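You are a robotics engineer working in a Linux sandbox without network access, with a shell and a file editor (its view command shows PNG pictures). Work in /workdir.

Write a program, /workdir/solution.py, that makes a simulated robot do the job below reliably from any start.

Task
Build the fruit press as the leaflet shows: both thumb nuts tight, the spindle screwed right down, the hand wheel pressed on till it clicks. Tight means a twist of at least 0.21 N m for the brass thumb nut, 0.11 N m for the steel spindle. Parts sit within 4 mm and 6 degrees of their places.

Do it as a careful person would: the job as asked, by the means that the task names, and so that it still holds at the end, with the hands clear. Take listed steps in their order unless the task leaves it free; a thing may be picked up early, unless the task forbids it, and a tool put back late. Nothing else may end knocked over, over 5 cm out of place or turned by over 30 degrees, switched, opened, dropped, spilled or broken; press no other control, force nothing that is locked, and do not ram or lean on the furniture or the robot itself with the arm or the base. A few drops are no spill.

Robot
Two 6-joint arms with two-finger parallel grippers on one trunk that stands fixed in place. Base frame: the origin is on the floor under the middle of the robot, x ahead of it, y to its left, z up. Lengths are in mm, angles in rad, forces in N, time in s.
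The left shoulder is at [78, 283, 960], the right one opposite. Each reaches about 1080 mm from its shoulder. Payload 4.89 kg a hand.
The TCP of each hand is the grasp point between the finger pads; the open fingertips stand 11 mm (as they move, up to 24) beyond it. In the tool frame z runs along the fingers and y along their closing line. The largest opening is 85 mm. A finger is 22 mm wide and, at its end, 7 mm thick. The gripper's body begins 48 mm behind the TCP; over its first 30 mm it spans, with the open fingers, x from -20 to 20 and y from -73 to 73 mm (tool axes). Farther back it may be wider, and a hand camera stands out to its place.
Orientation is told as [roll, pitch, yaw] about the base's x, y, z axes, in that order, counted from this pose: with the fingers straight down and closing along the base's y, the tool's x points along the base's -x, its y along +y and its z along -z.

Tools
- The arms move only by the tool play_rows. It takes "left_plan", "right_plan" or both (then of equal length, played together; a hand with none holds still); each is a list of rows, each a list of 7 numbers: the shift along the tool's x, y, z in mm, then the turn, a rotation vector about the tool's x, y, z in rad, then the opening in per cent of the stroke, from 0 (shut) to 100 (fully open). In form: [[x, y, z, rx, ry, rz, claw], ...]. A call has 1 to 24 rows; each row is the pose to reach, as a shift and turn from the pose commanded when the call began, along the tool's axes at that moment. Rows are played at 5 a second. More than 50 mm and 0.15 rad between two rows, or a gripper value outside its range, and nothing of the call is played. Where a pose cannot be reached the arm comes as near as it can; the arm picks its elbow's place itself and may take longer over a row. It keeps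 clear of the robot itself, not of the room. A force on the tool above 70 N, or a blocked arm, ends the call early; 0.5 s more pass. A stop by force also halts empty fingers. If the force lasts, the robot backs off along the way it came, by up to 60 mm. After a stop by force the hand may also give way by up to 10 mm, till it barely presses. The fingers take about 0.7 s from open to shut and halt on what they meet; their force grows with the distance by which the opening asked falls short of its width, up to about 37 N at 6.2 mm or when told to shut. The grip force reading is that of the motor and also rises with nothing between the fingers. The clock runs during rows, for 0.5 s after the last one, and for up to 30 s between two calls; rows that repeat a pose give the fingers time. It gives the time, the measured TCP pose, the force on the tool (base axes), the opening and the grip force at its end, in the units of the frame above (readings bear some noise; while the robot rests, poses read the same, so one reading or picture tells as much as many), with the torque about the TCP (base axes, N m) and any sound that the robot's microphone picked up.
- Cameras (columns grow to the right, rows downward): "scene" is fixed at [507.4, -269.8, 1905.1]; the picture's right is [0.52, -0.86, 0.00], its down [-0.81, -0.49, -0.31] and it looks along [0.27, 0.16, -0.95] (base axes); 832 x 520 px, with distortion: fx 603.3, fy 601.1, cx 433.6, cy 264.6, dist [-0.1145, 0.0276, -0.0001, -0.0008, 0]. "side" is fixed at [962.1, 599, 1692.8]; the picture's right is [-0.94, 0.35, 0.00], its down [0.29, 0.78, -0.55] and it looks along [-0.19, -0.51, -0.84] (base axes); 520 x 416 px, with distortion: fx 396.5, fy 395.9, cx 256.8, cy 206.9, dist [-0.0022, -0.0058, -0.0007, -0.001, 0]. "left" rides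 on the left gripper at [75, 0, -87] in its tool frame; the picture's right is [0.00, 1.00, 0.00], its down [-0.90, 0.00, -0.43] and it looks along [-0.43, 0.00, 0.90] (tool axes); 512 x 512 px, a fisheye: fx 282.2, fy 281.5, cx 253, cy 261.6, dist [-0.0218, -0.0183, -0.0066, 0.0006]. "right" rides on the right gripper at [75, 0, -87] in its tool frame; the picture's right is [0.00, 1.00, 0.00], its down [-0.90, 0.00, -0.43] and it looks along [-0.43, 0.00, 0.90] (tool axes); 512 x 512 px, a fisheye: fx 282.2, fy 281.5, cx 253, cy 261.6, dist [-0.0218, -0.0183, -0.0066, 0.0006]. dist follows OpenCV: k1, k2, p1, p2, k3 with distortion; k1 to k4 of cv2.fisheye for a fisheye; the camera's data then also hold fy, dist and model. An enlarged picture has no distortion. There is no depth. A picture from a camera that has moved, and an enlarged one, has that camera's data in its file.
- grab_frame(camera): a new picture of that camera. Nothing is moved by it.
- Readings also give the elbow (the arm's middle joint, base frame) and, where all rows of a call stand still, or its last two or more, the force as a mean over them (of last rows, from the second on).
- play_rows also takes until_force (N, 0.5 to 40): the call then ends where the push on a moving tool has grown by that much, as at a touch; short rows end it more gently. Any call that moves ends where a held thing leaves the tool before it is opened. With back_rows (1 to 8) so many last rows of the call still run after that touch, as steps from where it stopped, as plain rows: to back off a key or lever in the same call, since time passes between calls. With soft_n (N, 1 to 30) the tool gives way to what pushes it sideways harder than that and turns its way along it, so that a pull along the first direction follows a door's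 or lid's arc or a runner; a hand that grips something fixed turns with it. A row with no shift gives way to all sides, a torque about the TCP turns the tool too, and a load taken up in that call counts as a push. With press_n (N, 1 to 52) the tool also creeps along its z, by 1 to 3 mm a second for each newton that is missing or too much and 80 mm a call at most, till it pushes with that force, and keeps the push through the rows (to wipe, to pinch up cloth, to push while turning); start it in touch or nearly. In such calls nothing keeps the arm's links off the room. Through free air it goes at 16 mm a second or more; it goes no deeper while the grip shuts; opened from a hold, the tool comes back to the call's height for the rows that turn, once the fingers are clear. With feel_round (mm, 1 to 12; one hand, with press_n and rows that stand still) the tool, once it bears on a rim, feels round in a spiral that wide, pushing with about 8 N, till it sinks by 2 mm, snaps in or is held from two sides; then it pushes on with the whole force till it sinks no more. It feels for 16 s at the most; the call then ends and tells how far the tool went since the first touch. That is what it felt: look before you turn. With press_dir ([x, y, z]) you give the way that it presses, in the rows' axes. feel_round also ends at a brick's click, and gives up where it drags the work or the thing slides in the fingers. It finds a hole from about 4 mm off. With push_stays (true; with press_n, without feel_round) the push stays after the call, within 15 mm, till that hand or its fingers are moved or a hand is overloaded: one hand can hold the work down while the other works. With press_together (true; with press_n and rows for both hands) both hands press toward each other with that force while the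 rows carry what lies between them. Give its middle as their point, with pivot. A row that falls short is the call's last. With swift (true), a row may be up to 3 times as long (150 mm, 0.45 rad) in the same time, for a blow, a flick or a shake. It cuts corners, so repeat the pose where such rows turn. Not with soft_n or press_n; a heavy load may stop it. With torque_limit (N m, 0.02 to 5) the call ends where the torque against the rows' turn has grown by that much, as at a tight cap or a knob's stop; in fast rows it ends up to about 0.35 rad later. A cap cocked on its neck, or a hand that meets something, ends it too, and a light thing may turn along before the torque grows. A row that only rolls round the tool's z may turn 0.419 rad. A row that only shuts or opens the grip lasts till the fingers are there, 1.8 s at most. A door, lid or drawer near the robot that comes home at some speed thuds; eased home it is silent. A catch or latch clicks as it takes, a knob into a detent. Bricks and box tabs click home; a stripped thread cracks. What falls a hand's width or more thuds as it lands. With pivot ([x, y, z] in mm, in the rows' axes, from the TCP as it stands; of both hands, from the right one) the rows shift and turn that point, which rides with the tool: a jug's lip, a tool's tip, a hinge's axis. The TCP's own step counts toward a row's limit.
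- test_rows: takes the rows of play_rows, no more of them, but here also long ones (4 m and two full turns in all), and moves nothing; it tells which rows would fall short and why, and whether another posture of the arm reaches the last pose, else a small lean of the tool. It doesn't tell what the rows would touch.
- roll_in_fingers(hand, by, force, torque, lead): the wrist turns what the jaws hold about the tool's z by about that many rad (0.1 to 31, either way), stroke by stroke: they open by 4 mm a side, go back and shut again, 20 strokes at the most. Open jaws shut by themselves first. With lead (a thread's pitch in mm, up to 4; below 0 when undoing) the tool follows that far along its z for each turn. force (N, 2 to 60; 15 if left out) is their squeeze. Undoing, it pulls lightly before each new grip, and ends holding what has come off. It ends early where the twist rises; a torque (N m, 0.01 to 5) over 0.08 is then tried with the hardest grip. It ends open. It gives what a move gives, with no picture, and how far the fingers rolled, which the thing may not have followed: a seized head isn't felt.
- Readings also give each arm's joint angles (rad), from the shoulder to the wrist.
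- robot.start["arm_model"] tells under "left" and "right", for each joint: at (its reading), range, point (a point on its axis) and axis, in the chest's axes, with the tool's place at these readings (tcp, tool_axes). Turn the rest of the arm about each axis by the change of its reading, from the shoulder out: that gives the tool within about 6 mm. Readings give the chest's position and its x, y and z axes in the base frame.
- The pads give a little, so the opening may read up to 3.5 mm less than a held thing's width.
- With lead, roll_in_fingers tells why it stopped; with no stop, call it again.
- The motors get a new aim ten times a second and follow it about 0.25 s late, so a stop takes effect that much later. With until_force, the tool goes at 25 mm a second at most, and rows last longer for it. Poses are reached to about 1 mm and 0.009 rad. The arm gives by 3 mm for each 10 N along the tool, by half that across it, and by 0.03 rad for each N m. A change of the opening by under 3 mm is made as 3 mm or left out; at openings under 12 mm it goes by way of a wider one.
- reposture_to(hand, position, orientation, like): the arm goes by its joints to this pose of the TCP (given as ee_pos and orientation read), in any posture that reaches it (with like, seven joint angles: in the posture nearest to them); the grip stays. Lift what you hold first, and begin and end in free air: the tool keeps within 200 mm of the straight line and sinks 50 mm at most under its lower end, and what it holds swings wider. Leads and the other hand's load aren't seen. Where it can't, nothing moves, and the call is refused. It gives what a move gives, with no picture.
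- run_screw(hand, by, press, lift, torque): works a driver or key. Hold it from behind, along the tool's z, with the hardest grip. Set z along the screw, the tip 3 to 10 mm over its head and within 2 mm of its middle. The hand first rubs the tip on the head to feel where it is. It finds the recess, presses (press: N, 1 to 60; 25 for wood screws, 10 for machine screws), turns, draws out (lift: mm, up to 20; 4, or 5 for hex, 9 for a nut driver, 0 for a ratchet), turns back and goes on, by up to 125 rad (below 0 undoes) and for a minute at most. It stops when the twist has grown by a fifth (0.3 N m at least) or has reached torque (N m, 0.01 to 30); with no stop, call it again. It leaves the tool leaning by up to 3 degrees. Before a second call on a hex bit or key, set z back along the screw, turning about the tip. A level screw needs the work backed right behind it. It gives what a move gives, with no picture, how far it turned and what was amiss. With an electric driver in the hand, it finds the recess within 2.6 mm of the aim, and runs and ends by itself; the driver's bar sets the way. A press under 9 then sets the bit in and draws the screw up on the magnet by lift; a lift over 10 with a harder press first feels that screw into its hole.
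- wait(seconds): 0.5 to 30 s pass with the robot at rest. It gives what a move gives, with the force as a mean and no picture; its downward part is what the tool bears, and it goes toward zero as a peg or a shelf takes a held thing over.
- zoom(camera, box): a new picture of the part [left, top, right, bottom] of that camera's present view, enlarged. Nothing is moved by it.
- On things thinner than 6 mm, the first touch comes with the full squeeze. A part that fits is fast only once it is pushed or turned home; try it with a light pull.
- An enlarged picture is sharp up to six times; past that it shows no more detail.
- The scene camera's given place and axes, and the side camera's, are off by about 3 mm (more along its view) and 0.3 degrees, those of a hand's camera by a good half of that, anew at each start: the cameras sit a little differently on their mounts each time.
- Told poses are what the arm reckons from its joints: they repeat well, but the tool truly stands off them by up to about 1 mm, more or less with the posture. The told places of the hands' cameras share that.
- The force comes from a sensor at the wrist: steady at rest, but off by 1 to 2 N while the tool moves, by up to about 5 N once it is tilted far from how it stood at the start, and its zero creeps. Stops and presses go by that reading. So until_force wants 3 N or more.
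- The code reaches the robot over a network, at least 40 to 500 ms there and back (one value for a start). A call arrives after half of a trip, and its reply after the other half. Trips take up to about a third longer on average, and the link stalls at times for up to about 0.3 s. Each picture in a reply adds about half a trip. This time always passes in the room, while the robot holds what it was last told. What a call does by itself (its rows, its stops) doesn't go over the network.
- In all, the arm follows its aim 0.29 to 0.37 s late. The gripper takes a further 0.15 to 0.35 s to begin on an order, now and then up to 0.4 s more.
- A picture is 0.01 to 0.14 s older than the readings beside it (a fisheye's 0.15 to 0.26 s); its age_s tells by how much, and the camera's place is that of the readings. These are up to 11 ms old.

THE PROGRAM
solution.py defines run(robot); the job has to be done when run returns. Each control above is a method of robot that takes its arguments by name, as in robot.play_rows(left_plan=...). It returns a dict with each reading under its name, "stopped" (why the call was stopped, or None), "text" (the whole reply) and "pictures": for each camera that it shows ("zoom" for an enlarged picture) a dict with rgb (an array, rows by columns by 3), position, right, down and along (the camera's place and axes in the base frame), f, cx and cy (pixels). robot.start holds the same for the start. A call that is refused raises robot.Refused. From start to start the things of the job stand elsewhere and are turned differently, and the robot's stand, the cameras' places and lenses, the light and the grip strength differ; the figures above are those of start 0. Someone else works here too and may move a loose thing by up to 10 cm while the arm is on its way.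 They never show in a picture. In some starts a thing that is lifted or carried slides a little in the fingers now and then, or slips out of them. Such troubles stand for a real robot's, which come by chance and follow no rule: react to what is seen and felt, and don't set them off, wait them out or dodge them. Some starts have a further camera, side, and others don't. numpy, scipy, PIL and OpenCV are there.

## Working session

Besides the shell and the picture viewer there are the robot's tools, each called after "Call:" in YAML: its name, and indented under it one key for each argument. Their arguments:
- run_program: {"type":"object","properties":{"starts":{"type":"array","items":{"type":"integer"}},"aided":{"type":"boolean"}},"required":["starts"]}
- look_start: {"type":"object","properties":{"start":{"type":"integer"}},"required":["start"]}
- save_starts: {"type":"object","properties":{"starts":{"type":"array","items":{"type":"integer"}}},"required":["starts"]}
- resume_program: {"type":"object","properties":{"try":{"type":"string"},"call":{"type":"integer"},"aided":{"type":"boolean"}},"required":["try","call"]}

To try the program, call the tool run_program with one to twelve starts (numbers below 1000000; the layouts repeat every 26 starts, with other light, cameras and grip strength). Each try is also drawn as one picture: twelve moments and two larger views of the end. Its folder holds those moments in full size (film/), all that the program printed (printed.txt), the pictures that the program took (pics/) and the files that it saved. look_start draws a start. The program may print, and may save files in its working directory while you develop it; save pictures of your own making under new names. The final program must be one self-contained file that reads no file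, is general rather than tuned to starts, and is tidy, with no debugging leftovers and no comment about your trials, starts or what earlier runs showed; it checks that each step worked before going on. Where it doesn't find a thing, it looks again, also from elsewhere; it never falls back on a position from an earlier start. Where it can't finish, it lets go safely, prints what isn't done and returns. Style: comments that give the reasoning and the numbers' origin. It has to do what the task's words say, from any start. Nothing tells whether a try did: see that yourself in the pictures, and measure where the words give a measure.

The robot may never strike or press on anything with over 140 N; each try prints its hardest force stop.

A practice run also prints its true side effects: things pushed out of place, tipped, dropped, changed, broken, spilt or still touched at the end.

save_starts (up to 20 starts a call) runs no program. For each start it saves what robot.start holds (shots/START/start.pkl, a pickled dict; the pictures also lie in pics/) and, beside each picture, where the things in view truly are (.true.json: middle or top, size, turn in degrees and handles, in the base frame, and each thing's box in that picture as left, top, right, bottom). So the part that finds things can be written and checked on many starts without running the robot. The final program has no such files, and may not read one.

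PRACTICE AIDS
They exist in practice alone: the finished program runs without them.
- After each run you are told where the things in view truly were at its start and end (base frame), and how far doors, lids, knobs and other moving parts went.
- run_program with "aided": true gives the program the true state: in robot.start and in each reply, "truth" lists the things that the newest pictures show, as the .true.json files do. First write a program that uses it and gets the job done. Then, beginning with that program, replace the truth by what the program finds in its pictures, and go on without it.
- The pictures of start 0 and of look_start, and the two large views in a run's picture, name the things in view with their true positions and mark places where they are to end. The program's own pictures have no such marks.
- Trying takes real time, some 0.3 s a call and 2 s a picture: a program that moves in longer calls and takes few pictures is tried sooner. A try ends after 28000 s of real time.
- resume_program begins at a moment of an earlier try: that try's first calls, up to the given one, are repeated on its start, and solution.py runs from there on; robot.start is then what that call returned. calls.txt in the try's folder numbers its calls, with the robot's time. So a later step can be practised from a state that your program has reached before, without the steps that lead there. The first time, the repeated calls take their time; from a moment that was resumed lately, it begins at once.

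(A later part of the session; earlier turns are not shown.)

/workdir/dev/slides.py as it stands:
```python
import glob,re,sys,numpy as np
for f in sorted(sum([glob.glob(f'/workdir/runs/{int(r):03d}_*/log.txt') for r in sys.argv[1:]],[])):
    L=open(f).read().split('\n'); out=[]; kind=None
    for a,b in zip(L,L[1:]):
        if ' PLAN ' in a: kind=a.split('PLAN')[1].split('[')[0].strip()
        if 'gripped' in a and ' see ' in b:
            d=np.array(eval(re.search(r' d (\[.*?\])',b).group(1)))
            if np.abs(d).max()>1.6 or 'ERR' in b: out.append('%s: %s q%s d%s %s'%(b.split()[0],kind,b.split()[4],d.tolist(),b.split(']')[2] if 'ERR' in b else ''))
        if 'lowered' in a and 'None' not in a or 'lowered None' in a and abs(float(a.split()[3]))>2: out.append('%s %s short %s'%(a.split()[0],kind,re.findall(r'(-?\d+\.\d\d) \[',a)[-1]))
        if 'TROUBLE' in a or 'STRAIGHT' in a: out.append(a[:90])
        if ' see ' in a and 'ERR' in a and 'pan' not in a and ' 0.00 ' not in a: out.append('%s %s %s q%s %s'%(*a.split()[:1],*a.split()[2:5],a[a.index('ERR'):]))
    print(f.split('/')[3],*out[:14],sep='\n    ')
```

Call:
run_program:
  starts: [26,27,29,30,36,37,38,39,43,44,61,66]
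  aided: true

```text
start 26: the program ran to its end; ended at 1447 s after 370 calls; force stops 0; side effects: none; picture: runs/020_start26/film.png
truly, at the start (base frame, mm): green press pan middle [779.0, -44.0, 839.0], turned -86.0 degrees; slotted basket ring middle [850.0, -259.0, 748.0], turned -68.0 degrees; oak stave middle [735.0, 236.0, 795.0], turned 4.0 degrees; oak stave middle [738.0, 194.0, 795.0], turned 4.0 degrees; oak stave middle [741.0, 152.0, 795.0], turned 4.0 degrees; oak stave middle [744.0, 110.0, 795.0], turned 4.0 degrees; oak stave middle [845.0, 238.0, 795.0], turned 0.0 degrees; oak stave middle [845.0, 196.0, 795.0], turned 0.0 degrees; oak stave middle [845.0, 154.0, 795.0], turned 0.0 degrees; oak stave middle [845.0, 112.0, 795.0], turned 0.0 degrees; steel top hoop middle [877.0, -456.0, 747.0], turned -59.0 degrees; press plate middle [703.0, -236.0, 792.0], turned -84.0 degrees; green cross bar middle [845.0, 354.0, 750.0], turned 39.0 degrees; brass thumb nut middle [647.0, -330.0, 747.0], turned -144.0 degrees; brass thumb nut middle [609.0, -187.0, 747.0], turned -73.0 degrees; steel spindle middle [723.0, -355.0, 779.0], turned -86.0 degrees
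truly, at the end (base frame, mm): green press pan middle [779.0, -44.0, 839.0], turned -86.0 degrees; slotted basket ring middle [790.0, -43.0, 784.0], turned 4.0 degrees; oak stave middle [758.0, -81.0, 826.0], turned -41.0 degrees; oak stave middle [740.0, -46.0, 826.0], turned -86.0 degrees; oak stave middle [787.0, 7.0, 826.0], turned 4.0 degrees; oak stave middle [828.0, -76.0, 826.0], turned 49.0 degrees; oak stave middle [794.0, -93.0, 826.0], turned -176.0 degrees; oak stave middle [840.0, -39.0, 826.0], turned -86.0 degrees; oak stave middle [823.0, -6.0, 826.0], turned -41.0 degrees; oak stave middle [753.0, -9.0, 826.0], turned 49.0 degrees; steel top hoop middle [789.0, -42.0, 870.0], turned -25.0 degrees; press plate middle [790.0, -43.0, 834.0], turned -66.0 degrees; green cross bar middle [790.0, -43.0, 915.0], turned 94.0 degrees; brass thumb nut middle [796.0, -128.0, 930.0], turned -152.0 degrees; brass thumb nut middle [784.0, 42.0, 930.0], turned -71.0 degrees; steel spindle middle [790.0, -43.0, 921.0], turned -55.0 degrees
Taking stock: the right arm was stopped on its way: stopped in row 7 (right hand): the held thing left the tool; the commanded pose is now the measured one.

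start 27: the program ran to its end; ended at 1735 s after 548 calls; force stops 0; side effects: none; picture: runs/020_start27/film.png
truly, at the start (base frame, mm): green press pan middle [795.0, -138.0, 839.0], turned -89.0 degrees; slotted basket ring middle [860.0, -350.0, 748.0], turned 125.0 degrees; oak stave middle [753.0, 174.0, 795.0], turned -13.0 degrees; oak stave middle [744.0, 133.0, 795.0], turned -13.0 degrees; oak stave middle [735.0, 92.0, 795.0], turned -13.0 degrees; oak stave middle [726.0, 51.0, 795.0], turned -13.0 degrees; oak stave middle [878.0, 162.0, 795.0], turned 18.0 degrees; oak stave middle [891.0, 122.0, 795.0], turned 18.0 degrees; oak stave middle [905.0, 82.0, 795.0], turned 18.0 degrees; oak stave middle [918.0, 42.0, 795.0], turned 18.0 degrees; steel top hoop middle [873.0, -601.0, 747.0], turned 82.0 degrees; press plate middle [708.0, -311.0, 792.0], turned -86.0 degrees; green cross bar middle [863.0, 270.0, 750.0], turned 17.0 degrees; brass thumb nut middle [657.0, -400.0, 747.0], turned -4.0 degrees; brass thumb nut middle [627.0, -233.0, 747.0], turned 35.0 degrees; steel spindle middle [729.0, -422.0, 779.0], turned -88.0 degrees
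truly, at the end (base frame, mm): green press pan middle [795.0, -138.0, 839.0], turned -89.0 degrees; slotted basket ring middle [806.0, -137.0, 784.0], turned -135.0 degrees; oak stave middle [806.0, -187.0, 826.0], turned 180.0 degrees; oak stave middle [756.0, -137.0, 826.0], turned 90.0 degrees; oak stave middle [842.0, -173.0, 826.0], turned 45.0 degrees; oak stave middle [771.0, -173.0, 826.0], turned -45.0 degrees; oak stave middle [771.0, -102.0, 826.0], turned 45.0 degrees; oak stave middle [807.0, -88.0, 826.0], turned 0.0 degrees; oak stave middle [842.0, -102.0, 826.0], turned -45.0 degrees; oak stave middle [856.0, -138.0, 826.0], turned 90.0 degrees; steel top hoop middle [806.0, -138.0, 870.0], turned 157.0 degrees; press plate middle [806.0, -139.0, 834.0], turned -70.0 degrees; green cross bar middle [806.0, -138.0, 915.0], turned -89.0 degrees; brass thumb nut middle [808.0, -222.0, 930.0], turned -16.0 degrees; brass thumb nut middle [804.0, -52.0, 930.0], turned 30.0 degrees; steel spindle middle [806.0, -138.0, 921.0], turned -58.0 degrees
Taking stock: the stave stops 3 mm short of its place.
Taking stock: the stave stops 3 mm short of its place.
Taking stock: the right arm was stopped on its way: stopped in row 4 (right hand): the held thing left the tool; the commanded pose is now the measured one.
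Taking stock: the fingers shut to 0 mm on the hoop.
Taking stock: the right arm was stopped on its way: stopped in row 6 (right hand): the held thing left the tool; the commanded pose is now the measured one.
Taking stock: the right arm was stopped on its way: stopped in row 4 (right hand): the held thing left the tool; the commanded pose is now the measured one.

start 29: the program ran to its end; ended at 1344 s after 402 calls; force stops 0; side effects: none; picture: runs/020_start29/film.png
truly, at the start (base frame, mm): green press pan middle [784.0, -10.0, 839.0], turned -90.0 degrees; slotted basket ring middle [845.0, -259.0, 748.0], turned -96.0 degrees; oak stave middle [753.0, 320.0, 795.0], turned 1.0 degrees; oak stave middle [753.0, 278.0, 795.0], turned 1.0 degrees; oak stave middle [754.0, 236.0, 795.0], turned 1.0 degrees; oak stave middle [754.0, 194.0, 795.0], turned 1.0 degrees; oak stave middle [912.0, 301.0, 795.0], turned 15.0 degrees; oak stave middle [923.0, 261.0, 795.0], turned 15.0 degrees; oak stave middle [934.0, 220.0, 795.0], turned 15.0 degrees; oak stave middle [945.0, 180.0, 795.0], turned 15.0 degrees; steel top hoop middle [872.0, -460.0, 747.0], turned -92.0 degrees; press plate middle [624.0, -218.0, 792.0], turned -178.0 degrees; green cross bar middle [647.0, 269.0, 750.0], turned -75.0 degrees; brass thumb nut middle [653.0, -347.0, 747.0], turned -37.0 degrees; brass thumb nut middle [622.0, -147.0, 747.0], turned -91.0 degrees; steel spindle middle [725.0, -178.0, 753.0], turned -111.0 degrees
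truly, at the end (base frame, mm): green press pan middle [784.0, -10.0, 839.0], turned -90.0 degrees; slotted basket ring middle [795.0, -10.0, 784.0], turned -1.0 degrees; oak stave middle [759.0, -45.0, 826.0], turned -46.0 degrees; oak stave middle [745.0, -9.0, 826.0], turned -91.0 degrees; oak stave middle [760.0, 26.0, 826.0], turned 44.0 degrees; oak stave middle [796.0, 39.0, 826.0], turned 0.0 degrees; oak stave middle [831.0, 24.0, 826.0], turned -46.0 degrees; oak stave middle [845.0, -11.0, 826.0], turned -91.0 degrees; oak stave middle [830.0, -46.0, 826.0], turned 44.0 degrees; oak stave middle [794.0, -61.0, 826.0], turned -1.0 degrees; steel top hoop middle [795.0, -10.0, 870.0], turned -32.0 degrees; press plate middle [794.0, -10.0, 834.0], turned -164.0 degrees; green cross bar middle [795.0, -11.0, 915.0], turned 90.0 degrees; brass thumb nut middle [795.0, -95.0, 930.0], turned -46.0 degrees; brass thumb nut middle [795.0, 75.0, 930.0], turned -102.0 degrees; steel spindle middle [795.0, -11.0, 921.0], turned -151.0 degrees

start 30: the program ran to its end; ended at 1276 s after 358 calls; force stops 0; side effects: none; picture: runs/020_start30/film.png
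truly, at the start (base frame, mm): green press pan middle [837.0, -90.0, 839.0], turned -93.0 degrees; slotted basket ring middle [902.0, -389.0, 748.0], turned -11.0 degrees; oak stave middle [807.0, 202.0, 795.0], turned -2.0 degrees; oak stave middle [805.0, 160.0, 795.0], turned -2.0 degrees; oak stave middle [804.0, 118.0, 795.0], turned -2.0 degrees; oak stave middle [803.0, 76.0, 795.0], turned -2.0 degrees; oak stave middle [934.0, 226.0, 795.0], turned -3.0 degrees; oak stave middle [932.0, 184.0, 795.0], turned -3.0 degrees; oak stave middle [930.0, 142.0, 795.0], turned -3.0 degrees; oak stave middle [927.0, 100.0, 795.0], turned -3.0 degrees; steel top hoop middle [918.0, -592.0, 747.0], turned -136.0 degrees; press plate middle [764.0, -261.0, 792.0], turned -93.0 degrees; green cross bar middle [724.0, 219.0, 750.0], turned -93.0 degrees; brass thumb nut middle [691.0, -351.0, 747.0], turned 169.0 degrees; brass thumb nut middle [680.0, -249.0, 747.0], turned 40.0 degrees; steel spindle middle [775.0, -412.0, 779.0], turned -85.0 degrees
truly, at the end (base frame, mm): green press pan middle [766.0, -90.0, 839.0], turned -92.0 degrees; slotted basket ring middle [777.0, -90.0, 784.0], turned 88.0 degrees; oak stave middle [744.0, -54.0, 826.0], turned 43.0 degrees; oak stave middle [728.0, -88.0, 826.0], turned -92.0 degrees; oak stave middle [812.0, -127.0, 826.0], turned -137.0 degrees; oak stave middle [741.0, -125.0, 826.0], turned -47.0 degrees; oak stave middle [776.0, -140.0, 826.0], turned -2.0 degrees; oak stave middle [827.0, -92.0, 826.0], turned -92.0 degrees; oak stave middle [814.0, -57.0, 826.0], turned -47.0 degrees; oak stave middle [779.0, -40.0, 826.0], turned -2.0 degrees; steel top hoop middle [777.0, -91.0, 870.0], turned -64.0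 degrees; press plate middle [778.0, -91.0, 834.0], turned -80.0 degrees; green cross bar middle [777.0, -90.0, 915.0], turned -92.0 degrees; brass thumb nut middle [774.0, -175.0, 930.0], turned 158.0 degrees; brass thumb nut middle [780.0, -5.0, 930.0], turned 39.0 degrees; steel spindle middle [777.0, -90.0, 921.0], turned -55.0 degrees

start 36: the program crashed; ended at 756 s after 313 calls; force stops 0; side effects: none; picture: runs/020_start36/film.png
truly, at the start (base frame, mm): green press pan middle [845.0, -4.0, 839.0], turned -88.0 degrees; slotted basket ring middle [927.0, -190.0, 748.0], turned -88.0 degrees; oak stave middle [801.0, 282.0, 795.0], turned -1.0 degrees; oak stave middle [801.0, 240.0, 795.0], turned -1.0 degrees; oak stave middle [800.0, 198.0, 795.0], turned -1.0 degrees; oak stave middle [800.0, 156.0, 795.0], turned -1.0 degrees; oak stave middle [920.0, 324.0, 795.0], turned -9.0 degrees; oak stave middle [913.0, 283.0, 795.0], turned -9.0 degrees; oak stave middle [906.0, 241.0, 795.0], turned -9.0 degrees; oak stave middle [899.0, 200.0, 795.0], turned -9.0 degrees; steel top hoop middle [908.0, -433.0, 747.0], turned -169.0 degrees; press plate middle [790.0, -176.0, 792.0], turned -86.0 degrees; green cross bar middle [707.0, 256.0, 750.0], turned 109.0 degrees; brass thumb nut middle [683.0, -196.0, 747.0], turned 121.0 degrees; brass thumb nut middle [677.0, -116.0, 747.0], turned -49.0 degrees; steel spindle middle [814.0, -287.0, 779.0], turned -73.0 degrees
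truly, at the end (base frame, mm): green press pan middle [760.0, -3.0, 839.0], turned -87.0 degrees; slotted basket ring middle [771.0, -3.0, 784.0], turned -88.0 degrees; oak stave middle [768.0, 47.0, 826.0], turned 2.0 degrees; oak stave middle [734.0, 32.0, 826.0], turned 48.0 degrees; oak stave middle [721.0, -4.0, 826.0], turned -88.0 degrees; oak stave middle [737.0, -40.0, 826.0], turned -43.0 degrees; oak stave middle [773.0, -48.0, 826.0], turned -178.0 degrees; oak stave middle [808.0, -36.0, 826.0], turned 47.0 degrees; oak stave middle [821.0, 0.0, 826.0], turned -88.0 degrees; oak stave middle [805.0, 35.0, 826.0], turned -43.0 degrees; steel top hoop middle [771.0, -2.0, 876.0], turned -122.0 degrees; press plate middle [790.0, -176.0, 792.0], turned -86.0 degrees; green cross bar middle [707.0, 256.0, 750.0], turned 109.0 degrees; brass thumb nut middle [683.0, -196.0, 747.0], turned 121.0 degrees; brass thumb nut middle [677.0, -116.0, 747.0], turned -49.0 degrees; steel spindle middle [814.0, -287.0, 779.0], turned -73.0 degrees
Taking stock: the right arm was stopped on its way: stopped in row 12 (right hand): the held thing left the tool; the commanded pose is now the measured one.
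Taking stock: the hoop sits 5.0 mm off its place.
Traceback (most recent call last):
  File "solution.py", line 1991, in run
    job.build()
    ~~~~~~~~~^^
  File "solution.py", line 1695, in build
    self.work()
    ~~~~~~~~~^^
  File "solution.py", line 1707, in work
    self.fit(self.pending[0])
    ~~~~~~~~^^^^^^^^^^^^^^^^^
  File "solution.py", line 1943, in fit
    self.check_staves()
    ~~~~~~~~~~~~~~~~~^^
  File "solution.py", line 1982, in check_staves
    self.confirm(arm, joint.part, pan.T @ joint.place, pan)
    ~~~~~~~~~~~~^^^^^^^^^^^^^^^^^^^^^^^^^^^^^^^^^^^^^^^^^^^
  File "solution.py", line 1464, in confirm
    rival = fit(view, thing.shape, goal, [4, 4, 13, 0, 0, 3 * turn], goal, others)[0]
            ~~~^^^^^^^^^^^^^^^^^^^^^^^^^^^^^^^^^^^^^^^^^^^^^^^^^^^^^^^^^^^^^^^^^^^
  File "solution.py", line 679, in fit
    T = settle(view, shape, T, frame, spans, others)
  File "solution.py", line 632, in settle
    points, tangents = view.visible(shape, T, others)
                       ~~~~~~~~~~~~^^^^^^^^^^^^^^^^^^
  File "solution.py", line 523, in visible
    inside = self.inside(self.project(points))
  File "solution.py", line 509, in inside
    return sample(self.known, pixels) > 0.99
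           ~~~~~~^^^^^^^^^^^^^^^^^^^^
  File "solution.py", line 450, in sample
    values = cv2.remap(image, padded, None, cv2.INTER_LINEAR)
cv2.error: OpenCV(4.12.0) /io/opencv/modules/imgproc/src/imgwarp.cpp:1703: error: (-215:Assertion failed) !_map1.empty() in function 'remap'

start 37: the program ran to its end; ended at 1393 s after 372 calls; force stops 0; side effects: none; picture: runs/020_start37/film.png
truly, at the start (base frame, mm): green press pan middle [781.0, -53.0, 839.0], turned -87.0 degrees; slotted basket ring middle [861.0, -266.0, 748.0], turned -75.0 degrees; oak stave middle [760.0, 234.0, 795.0], turned -4.0 degrees; oak stave middle [757.0, 192.0, 795.0], turned -4.0 degrees; oak stave middle [754.0, 150.0, 795.0], turned -4.0 degrees; oak stave middle [751.0, 108.0, 795.0], turned -4.0 degrees; oak stave middle [905.0, 245.0, 795.0], turned 21.0 degrees; oak stave middle [920.0, 206.0, 795.0], turned 21.0 degrees; oak stave middle [935.0, 167.0, 795.0], turned 21.0 degrees; oak stave middle [950.0, 128.0, 795.0], turned 21.0 degrees; steel top hoop middle [864.0, -447.0, 747.0], turned -112.0 degrees; press plate middle [698.0, -223.0, 792.0], turned -98.0 degrees; green cross bar middle [670.0, 186.0, 750.0], turned -79.0 degrees; brass thumb nut middle [656.0, -317.0, 747.0], turned -95.0 degrees; brass thumb nut middle [617.0, -165.0, 747.0], turned 105.0 degrees; steel spindle middle [719.0, -329.0, 779.0], turned -85.0 degrees
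truly, at the end (base frame, mm): green press pan middle [781.0, -53.0, 839.0], turned -88.0 degrees; slotted basket ring middle [792.0, -52.0, 784.0], turned 2.0 degrees; oak stave middle [756.0, -18.0, 826.0], turned 48.0 degrees; oak stave middle [829.0, -86.0, 826.0], turned 47.0 degrees; oak stave middle [743.0, -55.0, 826.0], turned -88.0 degrees; oak stave middle [758.0, -89.0, 826.0], turned -43.0 degrees; oak stave middle [790.0, -2.0, 826.0], turned 2.0 degrees; oak stave middle [826.0, -15.0, 826.0], turned -42.0 degrees; oak stave middle [795.0, -102.0, 826.0], turned 3.0 degrees; oak stave middle [843.0, -50.0, 826.0], turned -88.0 degrees; steel top hoop middle [792.0, -52.0, 870.0], turned -65.0 degrees; press plate middle [793.0, -53.0, 834.0], turned -82.0 degrees; green cross bar middle [792.0, -52.0, 915.0], turned -87.0 degrees; brass thumb nut middle [795.0, -137.0, 930.0], turned -104.0 degrees; brass thumb nut middle [788.0, 33.0, 930.0], turned 101.0 degrees; steel spindle middle [792.0, -52.0, 921.0], turned -53.0 degrees

start 38: the program ran to its end; ended at 1447 s after 392 calls; force stops 0; side effects: none; picture: runs/020_start38/film.png
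truly, at the start (base frame, mm): green press pan middle [854.0, -14.0, 839.0], turned -88.0 degrees; slotted basket ring middle [892.0, -215.0, 748.0], turned -81.0 degrees; oak stave middle [779.0, 298.0, 795.0], turned -8.0 degrees; oak stave middle [773.0, 256.0, 795.0], turned -8.0 degrees; oak stave middle [767.0, 215.0, 795.0], turned -8.0 degrees; oak stave middle [761.0, 173.0, 795.0], turned -8.0 degrees; oak stave middle [882.0, 278.0, 795.0], turned 33.0 degrees; oak stave middle [905.0, 243.0, 795.0], turned 33.0 degrees; oak stave middle [928.0, 208.0, 795.0], turned 33.0 degrees; oak stave middle [951.0, 173.0, 795.0], turned 33.0 degrees; steel top hoop middle [903.0, -486.0, 747.0], turned 95.0 degrees; press plate middle [760.0, -197.0, 792.0], turned -92.0 degrees; green cross bar middle [673.0, 222.0, 750.0], turned -83.0 degrees; brass thumb nut middle [670.0, -318.0, 747.0], turned -13.0 degrees; brass thumb nut middle [679.0, -264.0, 747.0], turned 44.0 degrees; steel spindle middle [766.0, -299.0, 779.0], turned -87.0 degrees
truly, at the end (base frame, mm): green press pan middle [739.0, -13.0, 839.0], turned -87.0 degrees; slotted basket ring middle [751.0, -13.0, 784.0], turned 4.0 degrees; oak stave middle [748.0, 37.0, 826.0], turned 3.0 degrees; oak stave middle [713.0, 20.0, 826.0], turned 49.0 degrees; oak stave middle [701.0, -17.0, 826.0], turned -87.0 degrees; oak stave middle [718.0, -50.0, 826.0], turned -41.0 degrees; oak stave middle [784.0, 25.0, 826.0], turned -41.0 degrees; oak stave middle [801.0, -10.0, 826.0], turned -86.0 degrees; oak stave middle [788.0, -46.0, 826.0], turned -131.0 degrees; oak stave middle [754.0, -63.0, 826.0], turned 4.0 degrees; steel top hoop middle [750.0, -13.0, 870.0], turned 159.0 degrees; press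 plate middle [751.0, -13.0, 834.0], turned -88.0 degrees; green cross bar middle [751.0, -13.0, 915.0], turned -87.0 degrees; brass thumb nut middle [746.0, 72.0, 930.0], turned -8.0 degrees; brass thumb nut middle [755.0, -98.0, 930.0], turned 37.0 degrees; steel spindle middle [751.0, -13.0, 921.0], turned -66.0 degrees
Taking stock: the right arm was stopped on its way: stopped in row 5 (right hand): the force on the tool changed by as much as was asked; the commanded pose now lies on the row's line, as far along as the tool got.

start 39: the program ran to its end; ended at 1302 s after 360 calls; force stops 0; side effects: none; picture: runs/020_start39/film.png
truly, at the start (base frame, mm): green press pan middle [794.0, 43.0, 839.0], turned -90.0 degrees; slotted basket ring middle [863.0, -176.0, 748.0], turned -71.0 degrees; oak stave middle [748.0, 348.0, 795.0], turned 4.0 degrees; oak stave middle [751.0, 307.0, 795.0], turned 4.0 degrees; oak stave middle [754.0, 265.0, 795.0], turned 4.0 degrees; oak stave middle [758.0, 223.0, 795.0], turned 4.0 degrees; oak stave middle [840.0, 321.0, 795.0], turned 7.0 degrees; oak stave middle [845.0, 279.0, 795.0], turned 7.0 degrees; oak stave middle [850.0, 237.0, 795.0], turned 7.0 degrees; oak stave middle [855.0, 196.0, 795.0], turned 7.0 degrees; steel top hoop middle [872.0, -352.0, 747.0], turned -111.0 degrees; press plate middle [638.0, -164.0, 792.0], turned 173.0 degrees; green cross bar middle [655.0, 277.0, 750.0], turned -81.0 degrees; brass thumb nut middle [719.0, -150.0, 747.0], turned -10.0 degrees; brass thumb nut middle [633.0, -78.0, 747.0], turned 54.0 degrees; steel spindle middle [726.0, -243.0, 779.0], turned -95.0 degrees
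truly, at the end (base frame, mm): green press pan middle [739.0, 29.0, 839.0], turned -92.0 degrees; slotted basket ring middle [750.0, 29.0, 784.0], turned 0.0 degrees; oak stave middle [715.0, -7.0, 826.0], turned -45.0 degrees; oak stave middle [700.0, 28.0, 826.0], turned -90.0 degrees; oak stave middle [715.0, 64.0, 826.0], turned 45.0 degrees; oak stave middle [750.0, 78.0, 826.0], turned 0.0 degrees; oak stave middle [785.0, 64.0, 826.0], turned -45.0 degrees; oak stave middle [800.0, 28.0, 826.0], turned -90.0 degrees; oak stave middle [785.0, -7.0, 826.0], turned 45.0 degrees; oak stave middle [750.0, -22.0, 826.0], turned 0.0 degrees; steel top hoop middle [750.0, 29.0, 870.0], turned -66.0 degrees; press plate middle [750.0, 29.0, 834.0], turned -172.0 degrees; green cross bar middle [750.0, 29.0, 915.0], turned -93.0 degrees; brass thumb nut middle [747.0, -56.0, 930.0], turned -37.0 degrees; brass thumb nut middle [753.0, 114.0, 930.0], turned 12.0 degrees; steel spindle middle [750.0, 29.0, 921.0], turned -70.0 degrees

start 43: the program ran to its end; ended at 1521 s after 387 calls; force stops 0; side effects: none; picture: runs/020_start43/film.png
truly, at the start (base frame, mm): green press pan middle [845.0, -45.0, 839.0], turned -94.0 degrees; slotted basket ring middle [912.0, -260.0, 748.0], turned 12.0 degrees; oak stave middle [792.0, 248.0, 795.0], turned -1.0 degrees; oak stave middle [791.0, 206.0, 795.0], turned -1.0 degrees; oak stave middle [790.0, 164.0, 795.0], turned -1.0 degrees; oak stave middle [790.0, 122.0, 795.0], turned -1.0 degrees; oak stave middle [881.0, 277.0, 795.0], turned 4.0 degrees; oak stave middle [884.0, 235.0, 795.0], turned 4.0 degrees; oak stave middle [887.0, 193.0, 795.0], turned 4.0 degrees; oak stave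 middle [889.0, 151.0, 795.0], turned 4.0 degrees; steel top hoop middle [920.0, -497.0, 747.0], turned -61.0 degrees; press plate middle [769.0, -251.0, 792.0], turned -92.0 degrees; green cross bar middle [714.0, 212.0, 750.0], turned 85.0 degrees; brass thumb nut middle [680.0, -156.0, 747.0], turned 166.0 degrees; brass thumb nut middle [682.0, -59.0, 747.0], turned -47.0 degrees; steel spindle middle [704.0, -354.0, 779.0], turned -85.0 degrees
truly, at the end (base frame, mm): green press pan middle [775.0, -44.0, 839.0], turned -93.0 degrees; slotted basket ring middle [786.0, -44.0, 784.0], turned 87.0 degrees; oak stave middle [789.0, 5.0, 826.0], turned -2.0 degrees; oak stave middle [753.0, -7.0, 826.0], turned 42.0 degrees; oak stave middle [736.0, -42.0, 826.0], turned -93.0 degrees; oak stave middle [748.0, -77.0, 826.0], turned -48.0 degrees; oak stave middle [823.0, -11.0, 826.0], turned -48.0 degrees; oak stave middle [836.0, -47.0, 826.0], turned -93.0 degrees; oak stave middle [819.0, -81.0, 826.0], turned 42.0 degrees; oak stave middle [784.0, -95.0, 826.0], turned -3.0 degrees; steel top hoop middle [786.0, -45.0, 870.0], turned -3.0 degrees; press plate middle [786.0, -45.0, 834.0], turned -156.0 degrees; green cross bar middle [786.0, -44.0, 915.0], turned 88.0 degrees; brass thumb nut middle [782.0, -129.0, 930.0], turned 136.0 degrees; brass thumb nut middle [790.0, 41.0, 930.0], turned -33.0 degrees; steel spindle middle [786.0, -44.0, 921.0], turned -56.0 degrees
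Taking stock: the fingers shut to 0 mm on the plate.

start 44: the program ran to its end; ended at 1392 s after 421 calls; force stops 0; side effects: none; picture: runs/020_start44/film.png
truly, at the start (base frame, mm): green press pan middle [827.0, -39.0, 839.0], turned -94.0 degrees; slotted basket ring middle [834.0, -288.0, 748.0], turned -83.0 degrees; oak stave middle [768.0, 260.0, 795.0], turned 1.0 degrees; oak stave middle [769.0, 218.0, 795.0], turned 1.0 degrees; oak stave middle [770.0, 176.0, 795.0], turned 1.0 degrees; oak stave middle [771.0, 134.0, 795.0], turned 1.0 degrees; oak stave middle [889.0, 254.0, 795.0], turned 10.0 degrees; oak stave middle [897.0, 212.0, 795.0], turned 10.0 degrees; oak stave middle [905.0, 171.0, 795.0], turned 10.0 degrees; oak stave middle [912.0, 130.0, 795.0], turned 10.0 degrees; steel top hoop middle [800.0, -510.0, 747.0], turned -1.0 degrees; press plate middle [705.0, -210.0, 792.0], turned -90.0 degrees; green cross bar middle [715.0, 342.0, 750.0], turned -179.0 degrees; brass thumb nut middle [607.0, -161.0, 747.0], turned 150.0 degrees; brass thumb nut middle [661.0, 46.0, 747.0], turned -5.0 degrees; steel spindle middle [722.0, -305.0, 779.0], turned -94.0 degrees
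truly, at the end (base frame, mm): green press pan middle [786.0, -50.0, 839.0], turned -91.0 degrees; slotted basket ring middle [798.0, -51.0, 784.0], turned -1.0 degrees; oak stave middle [761.0, -85.0, 826.0], turned -46.0 degrees; oak stave middle [748.0, -50.0, 826.0], turned -91.0 degrees; oak stave middle [799.0, -1.0, 826.0], turned -1.0 degrees; oak stave middle [833.0, -87.0, 826.0], turned 44.0 degrees; oak stave middle [763.0, -15.0, 826.0], turned 44.0 degrees; oak stave middle [833.0, -16.0, 826.0], turned -46.0 degrees; oak stave middle [848.0, -52.0, 826.0], turned -91.0 degrees; oak stave middle [797.0, -100.0, 826.0], turned -1.0 degrees; steel top hoop middle [798.0, -51.0, 870.0], turned 59.0 degrees; press plate middle [799.0, -51.0, 834.0], turned -76.0 degrees; green cross bar middle [797.0, -51.0, 915.0], turned 88.0 degrees; brass thumb nut middle [799.0, 34.0, 930.0], turned 150.0 degrees; brass thumb nut middle [796.0, -136.0, 930.0], turned -33.0 degrees; steel spindle middle [797.0, -51.0, 921.0], turned -70.0 degrees
Taking stock: the right arm was stopped on its way: stopped in row 4 (right hand): the held thing left the tool; the commanded pose is now the measured one.
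Taking stock: the left arm was stopped on its way: stopped in row 4 (left hand): the force on the tool changed by as much as was asked; the commanded pose now lies on the row's line, as far along as the tool got.
Taking stock: the right arm was stopped on its way: stopped in row 4 (right hand): the held thing left the tool; the commanded pose is now the measured one.

start 61: the program ran to its end; ended at 1692 s after 510 calls; force stops 0; side effects: none; picture: runs/020_start61/film.png
truly, at the start (base frame, mm): green press pan middle [775.0, -68.0, 839.0], turned -91.0 degrees; slotted basket ring middle [847.0, -256.0, 748.0], turned -82.0 degrees; oak stave middle [755.0, 289.0, 795.0], turned 6.0 degrees; oak stave middle [760.0, 247.0, 795.0], turned 6.0 degrees; oak stave middle [764.0, 206.0, 795.0], turned 6.0 degrees; oak stave middle [768.0, 164.0, 795.0], turned 6.0 degrees; oak stave middle [921.0, 255.0, 795.0], turned -7.0 degrees; oak stave middle [915.0, 213.0, 795.0], turned -7.0 degrees; oak stave middle [910.0, 171.0, 795.0], turned -7.0 degrees; oak stave middle [905.0, 130.0, 795.0], turned -7.0 degrees; steel top hoop middle [832.0, -513.0, 747.0], turned -110.0 degrees; press plate middle [714.0, -235.0, 792.0], turned -93.0 degrees; green cross bar middle [633.0, 212.0, 750.0], turned -85.0 degrees; brass thumb nut middle [619.0, -222.0, 747.0], turned 134.0 degrees; brass thumb nut middle [618.0, -127.0, 747.0], turned 46.0 degrees; steel spindle middle [821.0, -385.0, 753.0], turned -121.0 degrees
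truly, at the end (base frame, mm): green press pan middle [775.0, -68.0, 839.0], turned -91.0 degrees; slotted basket ring middle [786.0, -69.0, 784.0], turned -46.0 degrees; oak stave middle [751.0, -104.0, 826.0], turned -46.0 degrees; oak stave middle [737.0, -69.0, 826.0], turned -91.0 degrees; oak stave middle [752.0, -33.0, 826.0], turned 45.0 degrees; oak stave middle [822.0, -104.0, 826.0], turned 44.0 degrees; oak stave middle [786.0, -119.0, 826.0], turned -1.0 degrees; oak stave middle [837.0, -69.0, 826.0], turned -90.0 degrees; oak stave middle [823.0, -34.0, 826.0], turned -45.0 degrees; oak stave middle [787.0, -19.0, 826.0], turned -1.0 degrees; steel top hoop middle [786.0, -69.0, 870.0], turned -47.0 degrees; press plate middle [786.0, -69.0, 834.0], turned -79.0 degrees; green cross bar middle [787.0, -68.0, 915.0], turned -91.0 degrees; brass thumb nut middle [785.0, -153.0, 930.0], turned 128.0 degrees; brass thumb nut middle [787.0, 17.0, 930.0], turned 18.0 degrees; steel spindle middle [787.0, -68.0, 921.0], turned 136.0 degrees
Taking stock: the stave stops 11 mm short of its place.
Taking stock: the stave stops 11 mm short of its place.
Taking stock: the stave stops 11 mm short of its place.
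Taking stock: the stave stops 10 mm short of its place.
Taking stock: the right arm was stopped on its way: stopped in row 5 (right hand): the held thing left the tool; the commanded pose is now the measured one.
Taking stock: the spindle does not show where it should be.

start 66: the program ran to its end; ended at 1438 s after 418 calls; force stops 0; side effects: none; picture: runs/020_start66/film.png
truly, at the start (base frame, mm): green press pan middle [856.0, 2.0, 839.0], turned -93.0 degrees; slotted basket ring middle [900.0, -210.0, 748.0], turned -80.0 degrees; oak stave middle [815.0, 283.0, 795.0], turned 0.0 degrees; oak stave middle [815.0, 241.0, 795.0], turned 0.0 degrees; oak stave middle [815.0, 199.0, 795.0], turned 0.0 degrees; oak stave middle [815.0, 157.0, 795.0], turned 0.0 degrees; oak stave middle [906.0, 293.0, 795.0], turned -7.0 degrees; oak stave middle [901.0, 251.0, 795.0], turned -7.0 degrees; oak stave middle [896.0, 210.0, 795.0], turned -7.0 degrees; oak stave middle [891.0, 168.0, 795.0], turned -7.0 degrees; steel top hoop middle [876.0, -402.0, 747.0], turned 100.0 degrees; press plate middle [773.0, -189.0, 792.0], turned -86.0 degrees; green cross bar middle [717.0, 294.0, 750.0], turned 98.0 degrees; brass thumb nut middle [688.0, -166.0, 747.0], turned 71.0 degrees; brass thumb nut middle [698.0, -68.0, 747.0], turned -99.0 degrees; steel spindle middle [706.0, -321.0, 753.0], turned -175.0 degrees
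truly, at the end (base frame, mm): green press pan middle [760.0, -12.0, 839.0], turned -94.0 degrees; slotted basket ring middle [771.0, -12.0, 784.0], turned -2.0 degrees; oak stave middle [773.0, 37.0, 826.0], turned -2.0 degrees; oak stave middle [737.0, 24.0, 826.0], turned 43.0 degrees; oak stave middle [721.0, -10.0, 826.0], turned -92.0 degrees; oak stave middle [734.0, -46.0, 826.0], turned -47.0 degrees; oak stave middle [769.0, -62.0, 826.0], turned 178.0 degrees; oak stave middle [805.0, -49.0, 826.0], turned 42.0 degrees; oak stave middle [821.0, -15.0, 826.0], turned -92.0 degrees; oak stave middle [808.0, 21.0, 826.0], turned -47.0 degrees; steel top hoop middle [771.0, -13.0, 870.0], turned 143.0 degrees; press plate middle [771.0, -13.0, 834.0], turned -76.0 degrees; green cross bar middle [771.0, -13.0, 915.0], turned 86.0 degrees; brass thumb nut middle [765.0, -97.0, 930.0], turned 52.0 degrees; brass thumb nut middle [776.0, 72.0, 930.0], turned -119.0 degrees; steel spindle middle [771.0, -13.0, 921.0], turned -139.0 degrees
```

```bash
cd /workdir; cp -r src src_v2; python3 dev/slides.py 20 | sed -e 's/stopped in row \([0-9]*\) ([a-z]* hand)//' -e 's/, /,/g' | grep -v 'nut.*short -' | cut -c1-110
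```

```text
020_start26
    #118: stave left 0.79 8 q0.90 d[-2.6,-0.1,1.2,-0.1,2.6,0.1] 
    #308 TROUBLE the right arm was stopped on its way: : the held
    #361: wheel right 0.00 25 q0.83 d[-0.5,0.0,0.2,-0.3,1.8,-0.0] 
020_start27
    #28: ring right 0.00 18 q0.75 d[-0.5,-0.2,-3.6,-0.2,1.1,-0.0] 
    #47: stave left -0.52 30 q0.81 d[0.1,-0.5,-0.2,-0.2,0.1,0.1]  ERR[0,0,3
    #47 7 stave q0.81 ERR[0,0,3]
    #50 stave left -0.52 30 short 2.69
    #54 9 stave q0.82 ERR[0,1,3]
    #57 stave left -0.52 30 short 3.34
    #60 stave left -0.52 30 short 3.34
    #63 stave left -0.52 30 short 3.14
    #66 stave left -0.52 30 short 3.34
    #69 stave left -0.52 30 short 3.54
    #72 stave left -0.52 30 short 3.44
    #75 stave left -0.52 30 short 3.24
    #78 stave left -0.52 30 short 3.24
    #81 stave left -0.52 30 short 3.44
020_start29
    #113: stave left 0.79 8 q0.91 d[-5.0,0.2,-0.2,0.2,3.4,-0.2] 
    #116 stave left 0.79 8 short 11.27
    #123 stave left 0.79 8 short 11.33
    #126 stave left 0.79 8 short 11.43
    #129 stave left 0.79 8 short 11.33
    #132 stave left 0.79 8 short 11.33
    #135 stave left 0.79 8 short 9.13
    #138 stave left 0.79 8 short 11.03
    #141 stave left 0.79 8 short 11.43
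    #144 stave left 0.79 8 short 11.53
    #147 stave left 0.79 8 short 11.63
    #150 stave left 0.79 8 short 11.43
020_start30
    #213: hoop right 0.00 19 q0.76 d[0.9,0.7,0.7,0.1,0.1,-0.4]  ERR[-1,3,1
    #213 50 hoop q0.76 ERR[-1,3,1]
020_start36
    #42 TROUBLE the right arm was stopped on its way: : the held
    #94 STRAIGHTEN 0.08
    #102 STRAIGHTEN 0.09
    #110 STRAIGHTEN 0.09
    #177: stave left 0.79 8 q0.87 d[-2.8,-0.1,-1.2,-0.0,2.5,0.0]  ERR[-3,0,-1
    #177 45 stave q0.87 ERR[-3,0,-1]
    #180 stave left 0.79 8 short 11.55
    #253 STRAIGHTEN 0.10
    #263 STRAIGHTEN 0.09
    #271 STRAIGHTEN 0.09
    #299 TROUBLE the hoop sits 5.0 mm off its place
020_start37
    #50 stave left -0.26 30 short 10.73
    #113 stave left 0.26 8 short 10.62
    #120 stave left 0.26 8 short 10.29
    #123 stave left 0.26 8 short 10.79
    #140: stave left 0.79 8 q0.84 d[-1.1,-0.0,-0.7,-0.0,2.3,-0.2] 
    #159 stave left 0.00 8 short 10.45
020_start38
    #130: stave left 0.79 8 q0.92 d[-3.6,-0.1,0.0,-0.2,3.4,0.2] 
    #133 stave left 0.79 8 short 10.87
    #210 TROUBLE the right arm was stopped on its way: : the forc
020_start39
    #120: stave left 0.79 8 q0.87 d[-4.9,0.0,-0.6,0.2,2.8,-0.0] 
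    #123 stave left 0.79 8 short 11.57
    #351: wheel right 0.00 25 q0.82 d[-0.1,-0.1,0.1,-1.0,1.7,-0.0] 
020_start43
    #76 stave left -0.26 30 short 11.15
    #113: stave left 0.26 8 q0.89 d[-0.1,1.8,0.4,0.6,0.0,0.0] 
    #147: stave left 0.79 8 q0.85 d[-3.9,0.1,1.1,0.2,2.7,-0.0] 
    #239 TROUBLE the fingers shut to 0 mm on the plate
    #352 spindle right 0.00 26 short -1.19
020_start44
    #77: stave right 0.26 8 q0.90 d[-1.0,-1.2,-2.1,-0.1,0.0,0.1] 
    #129: stave left 0.79 8 q0.88 d[0.1,-0.0,-0.7,0.1,2.0,0.1] 
    #205 TROUBLE the right arm was stopped on its way: : the held
    #267 TROUBLE the left arm was stopped on its way: : the force 
    #392 TROUBLE the right arm was stopped on its way: : the held
020_start61
    #79 stave right 0.26 8 short 10.17
    #121 stave left 0.26 8 short 10.54
    #142: stave left 0.79 8 q0.88 d[-6.3,0.5,-1.0,0.4,3.5,-0.0]  ERR[-5,0,-1
    #142 27 stave q0.88 ERR[-5,0,-1]
    #145 stave left 0.79 8 short 11.18
    #147 TROUBLE the stave stops 11 mm short of its place
    #150 29 stave q0.86 ERR[-4,0,-1] TILT4
    #153 stave left 0.79 8 short 11.11
    #155 TROUBLE the stave stops 11 mm short of its place
    #157 31 stave q0.85 ERR[-5,0,-2] TILT4
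    #160 stave left 0.79 8 short 11.00
    #162 TROUBLE the stave stops 11 mm short of its place
    #164 33 stave q0.87 ERR[-4,0,-2] TILT4
    #167 stave left 0.79 8 short 10.49
020_start66
    #92 stave left 0.00 8 short 9.78
    #99 stave left 0.00 8 short 10.44
    #102 stave left 0.00 8 short 10.74
    #121 stave left 0.26 8 short 11.18
    #150 31 stave q0.71 ERR[3,1,0]
    #157: stave left 0.79 8 q0.89 d[-3.9,0.3,-0.4,0.2,2.7,-0.1]  ERR[3,1,0
    #157 32 stave q0.89 ERR[3,1,0]
    #176 stave left 0.00 8 short 10.96
    #244: hoop right 0.00 19 q0.76 d[0.0,1.0,-3.4,1.6,-0.8,-0.0] 
    #260: plate right 0.00 18 q0.72 d[-1.0,-0.5,-1.7,-0.1,0.3,-0.0] 
```

```bash
cd /workdir && ls && wc -l src/* && cat dev/build.py
```

```text
dbg
dev
pics
runs
shots
solution.py
src
src_v1
src_v2
start0
    87 src/10_base.py
   355 src/20_shapes.py
   270 src/30_vision.py
   223 src/40_arm.py
   222 src/50_bench.py
   177 src/60_plan.py
   285 src/70_hands.py
   376 src/80_job.py
  1995 total
import glob,sys
src=''.join(open(f).read() for f in sorted(glob.glob('/workdir/src/*.py')))
for extra in sys.argv[1:]: src+='\n\n'+open('/workdir/dev/'+extra).read()
open('/workdir/solution.py','w').write(src.rstrip('\n')+'\n')
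```

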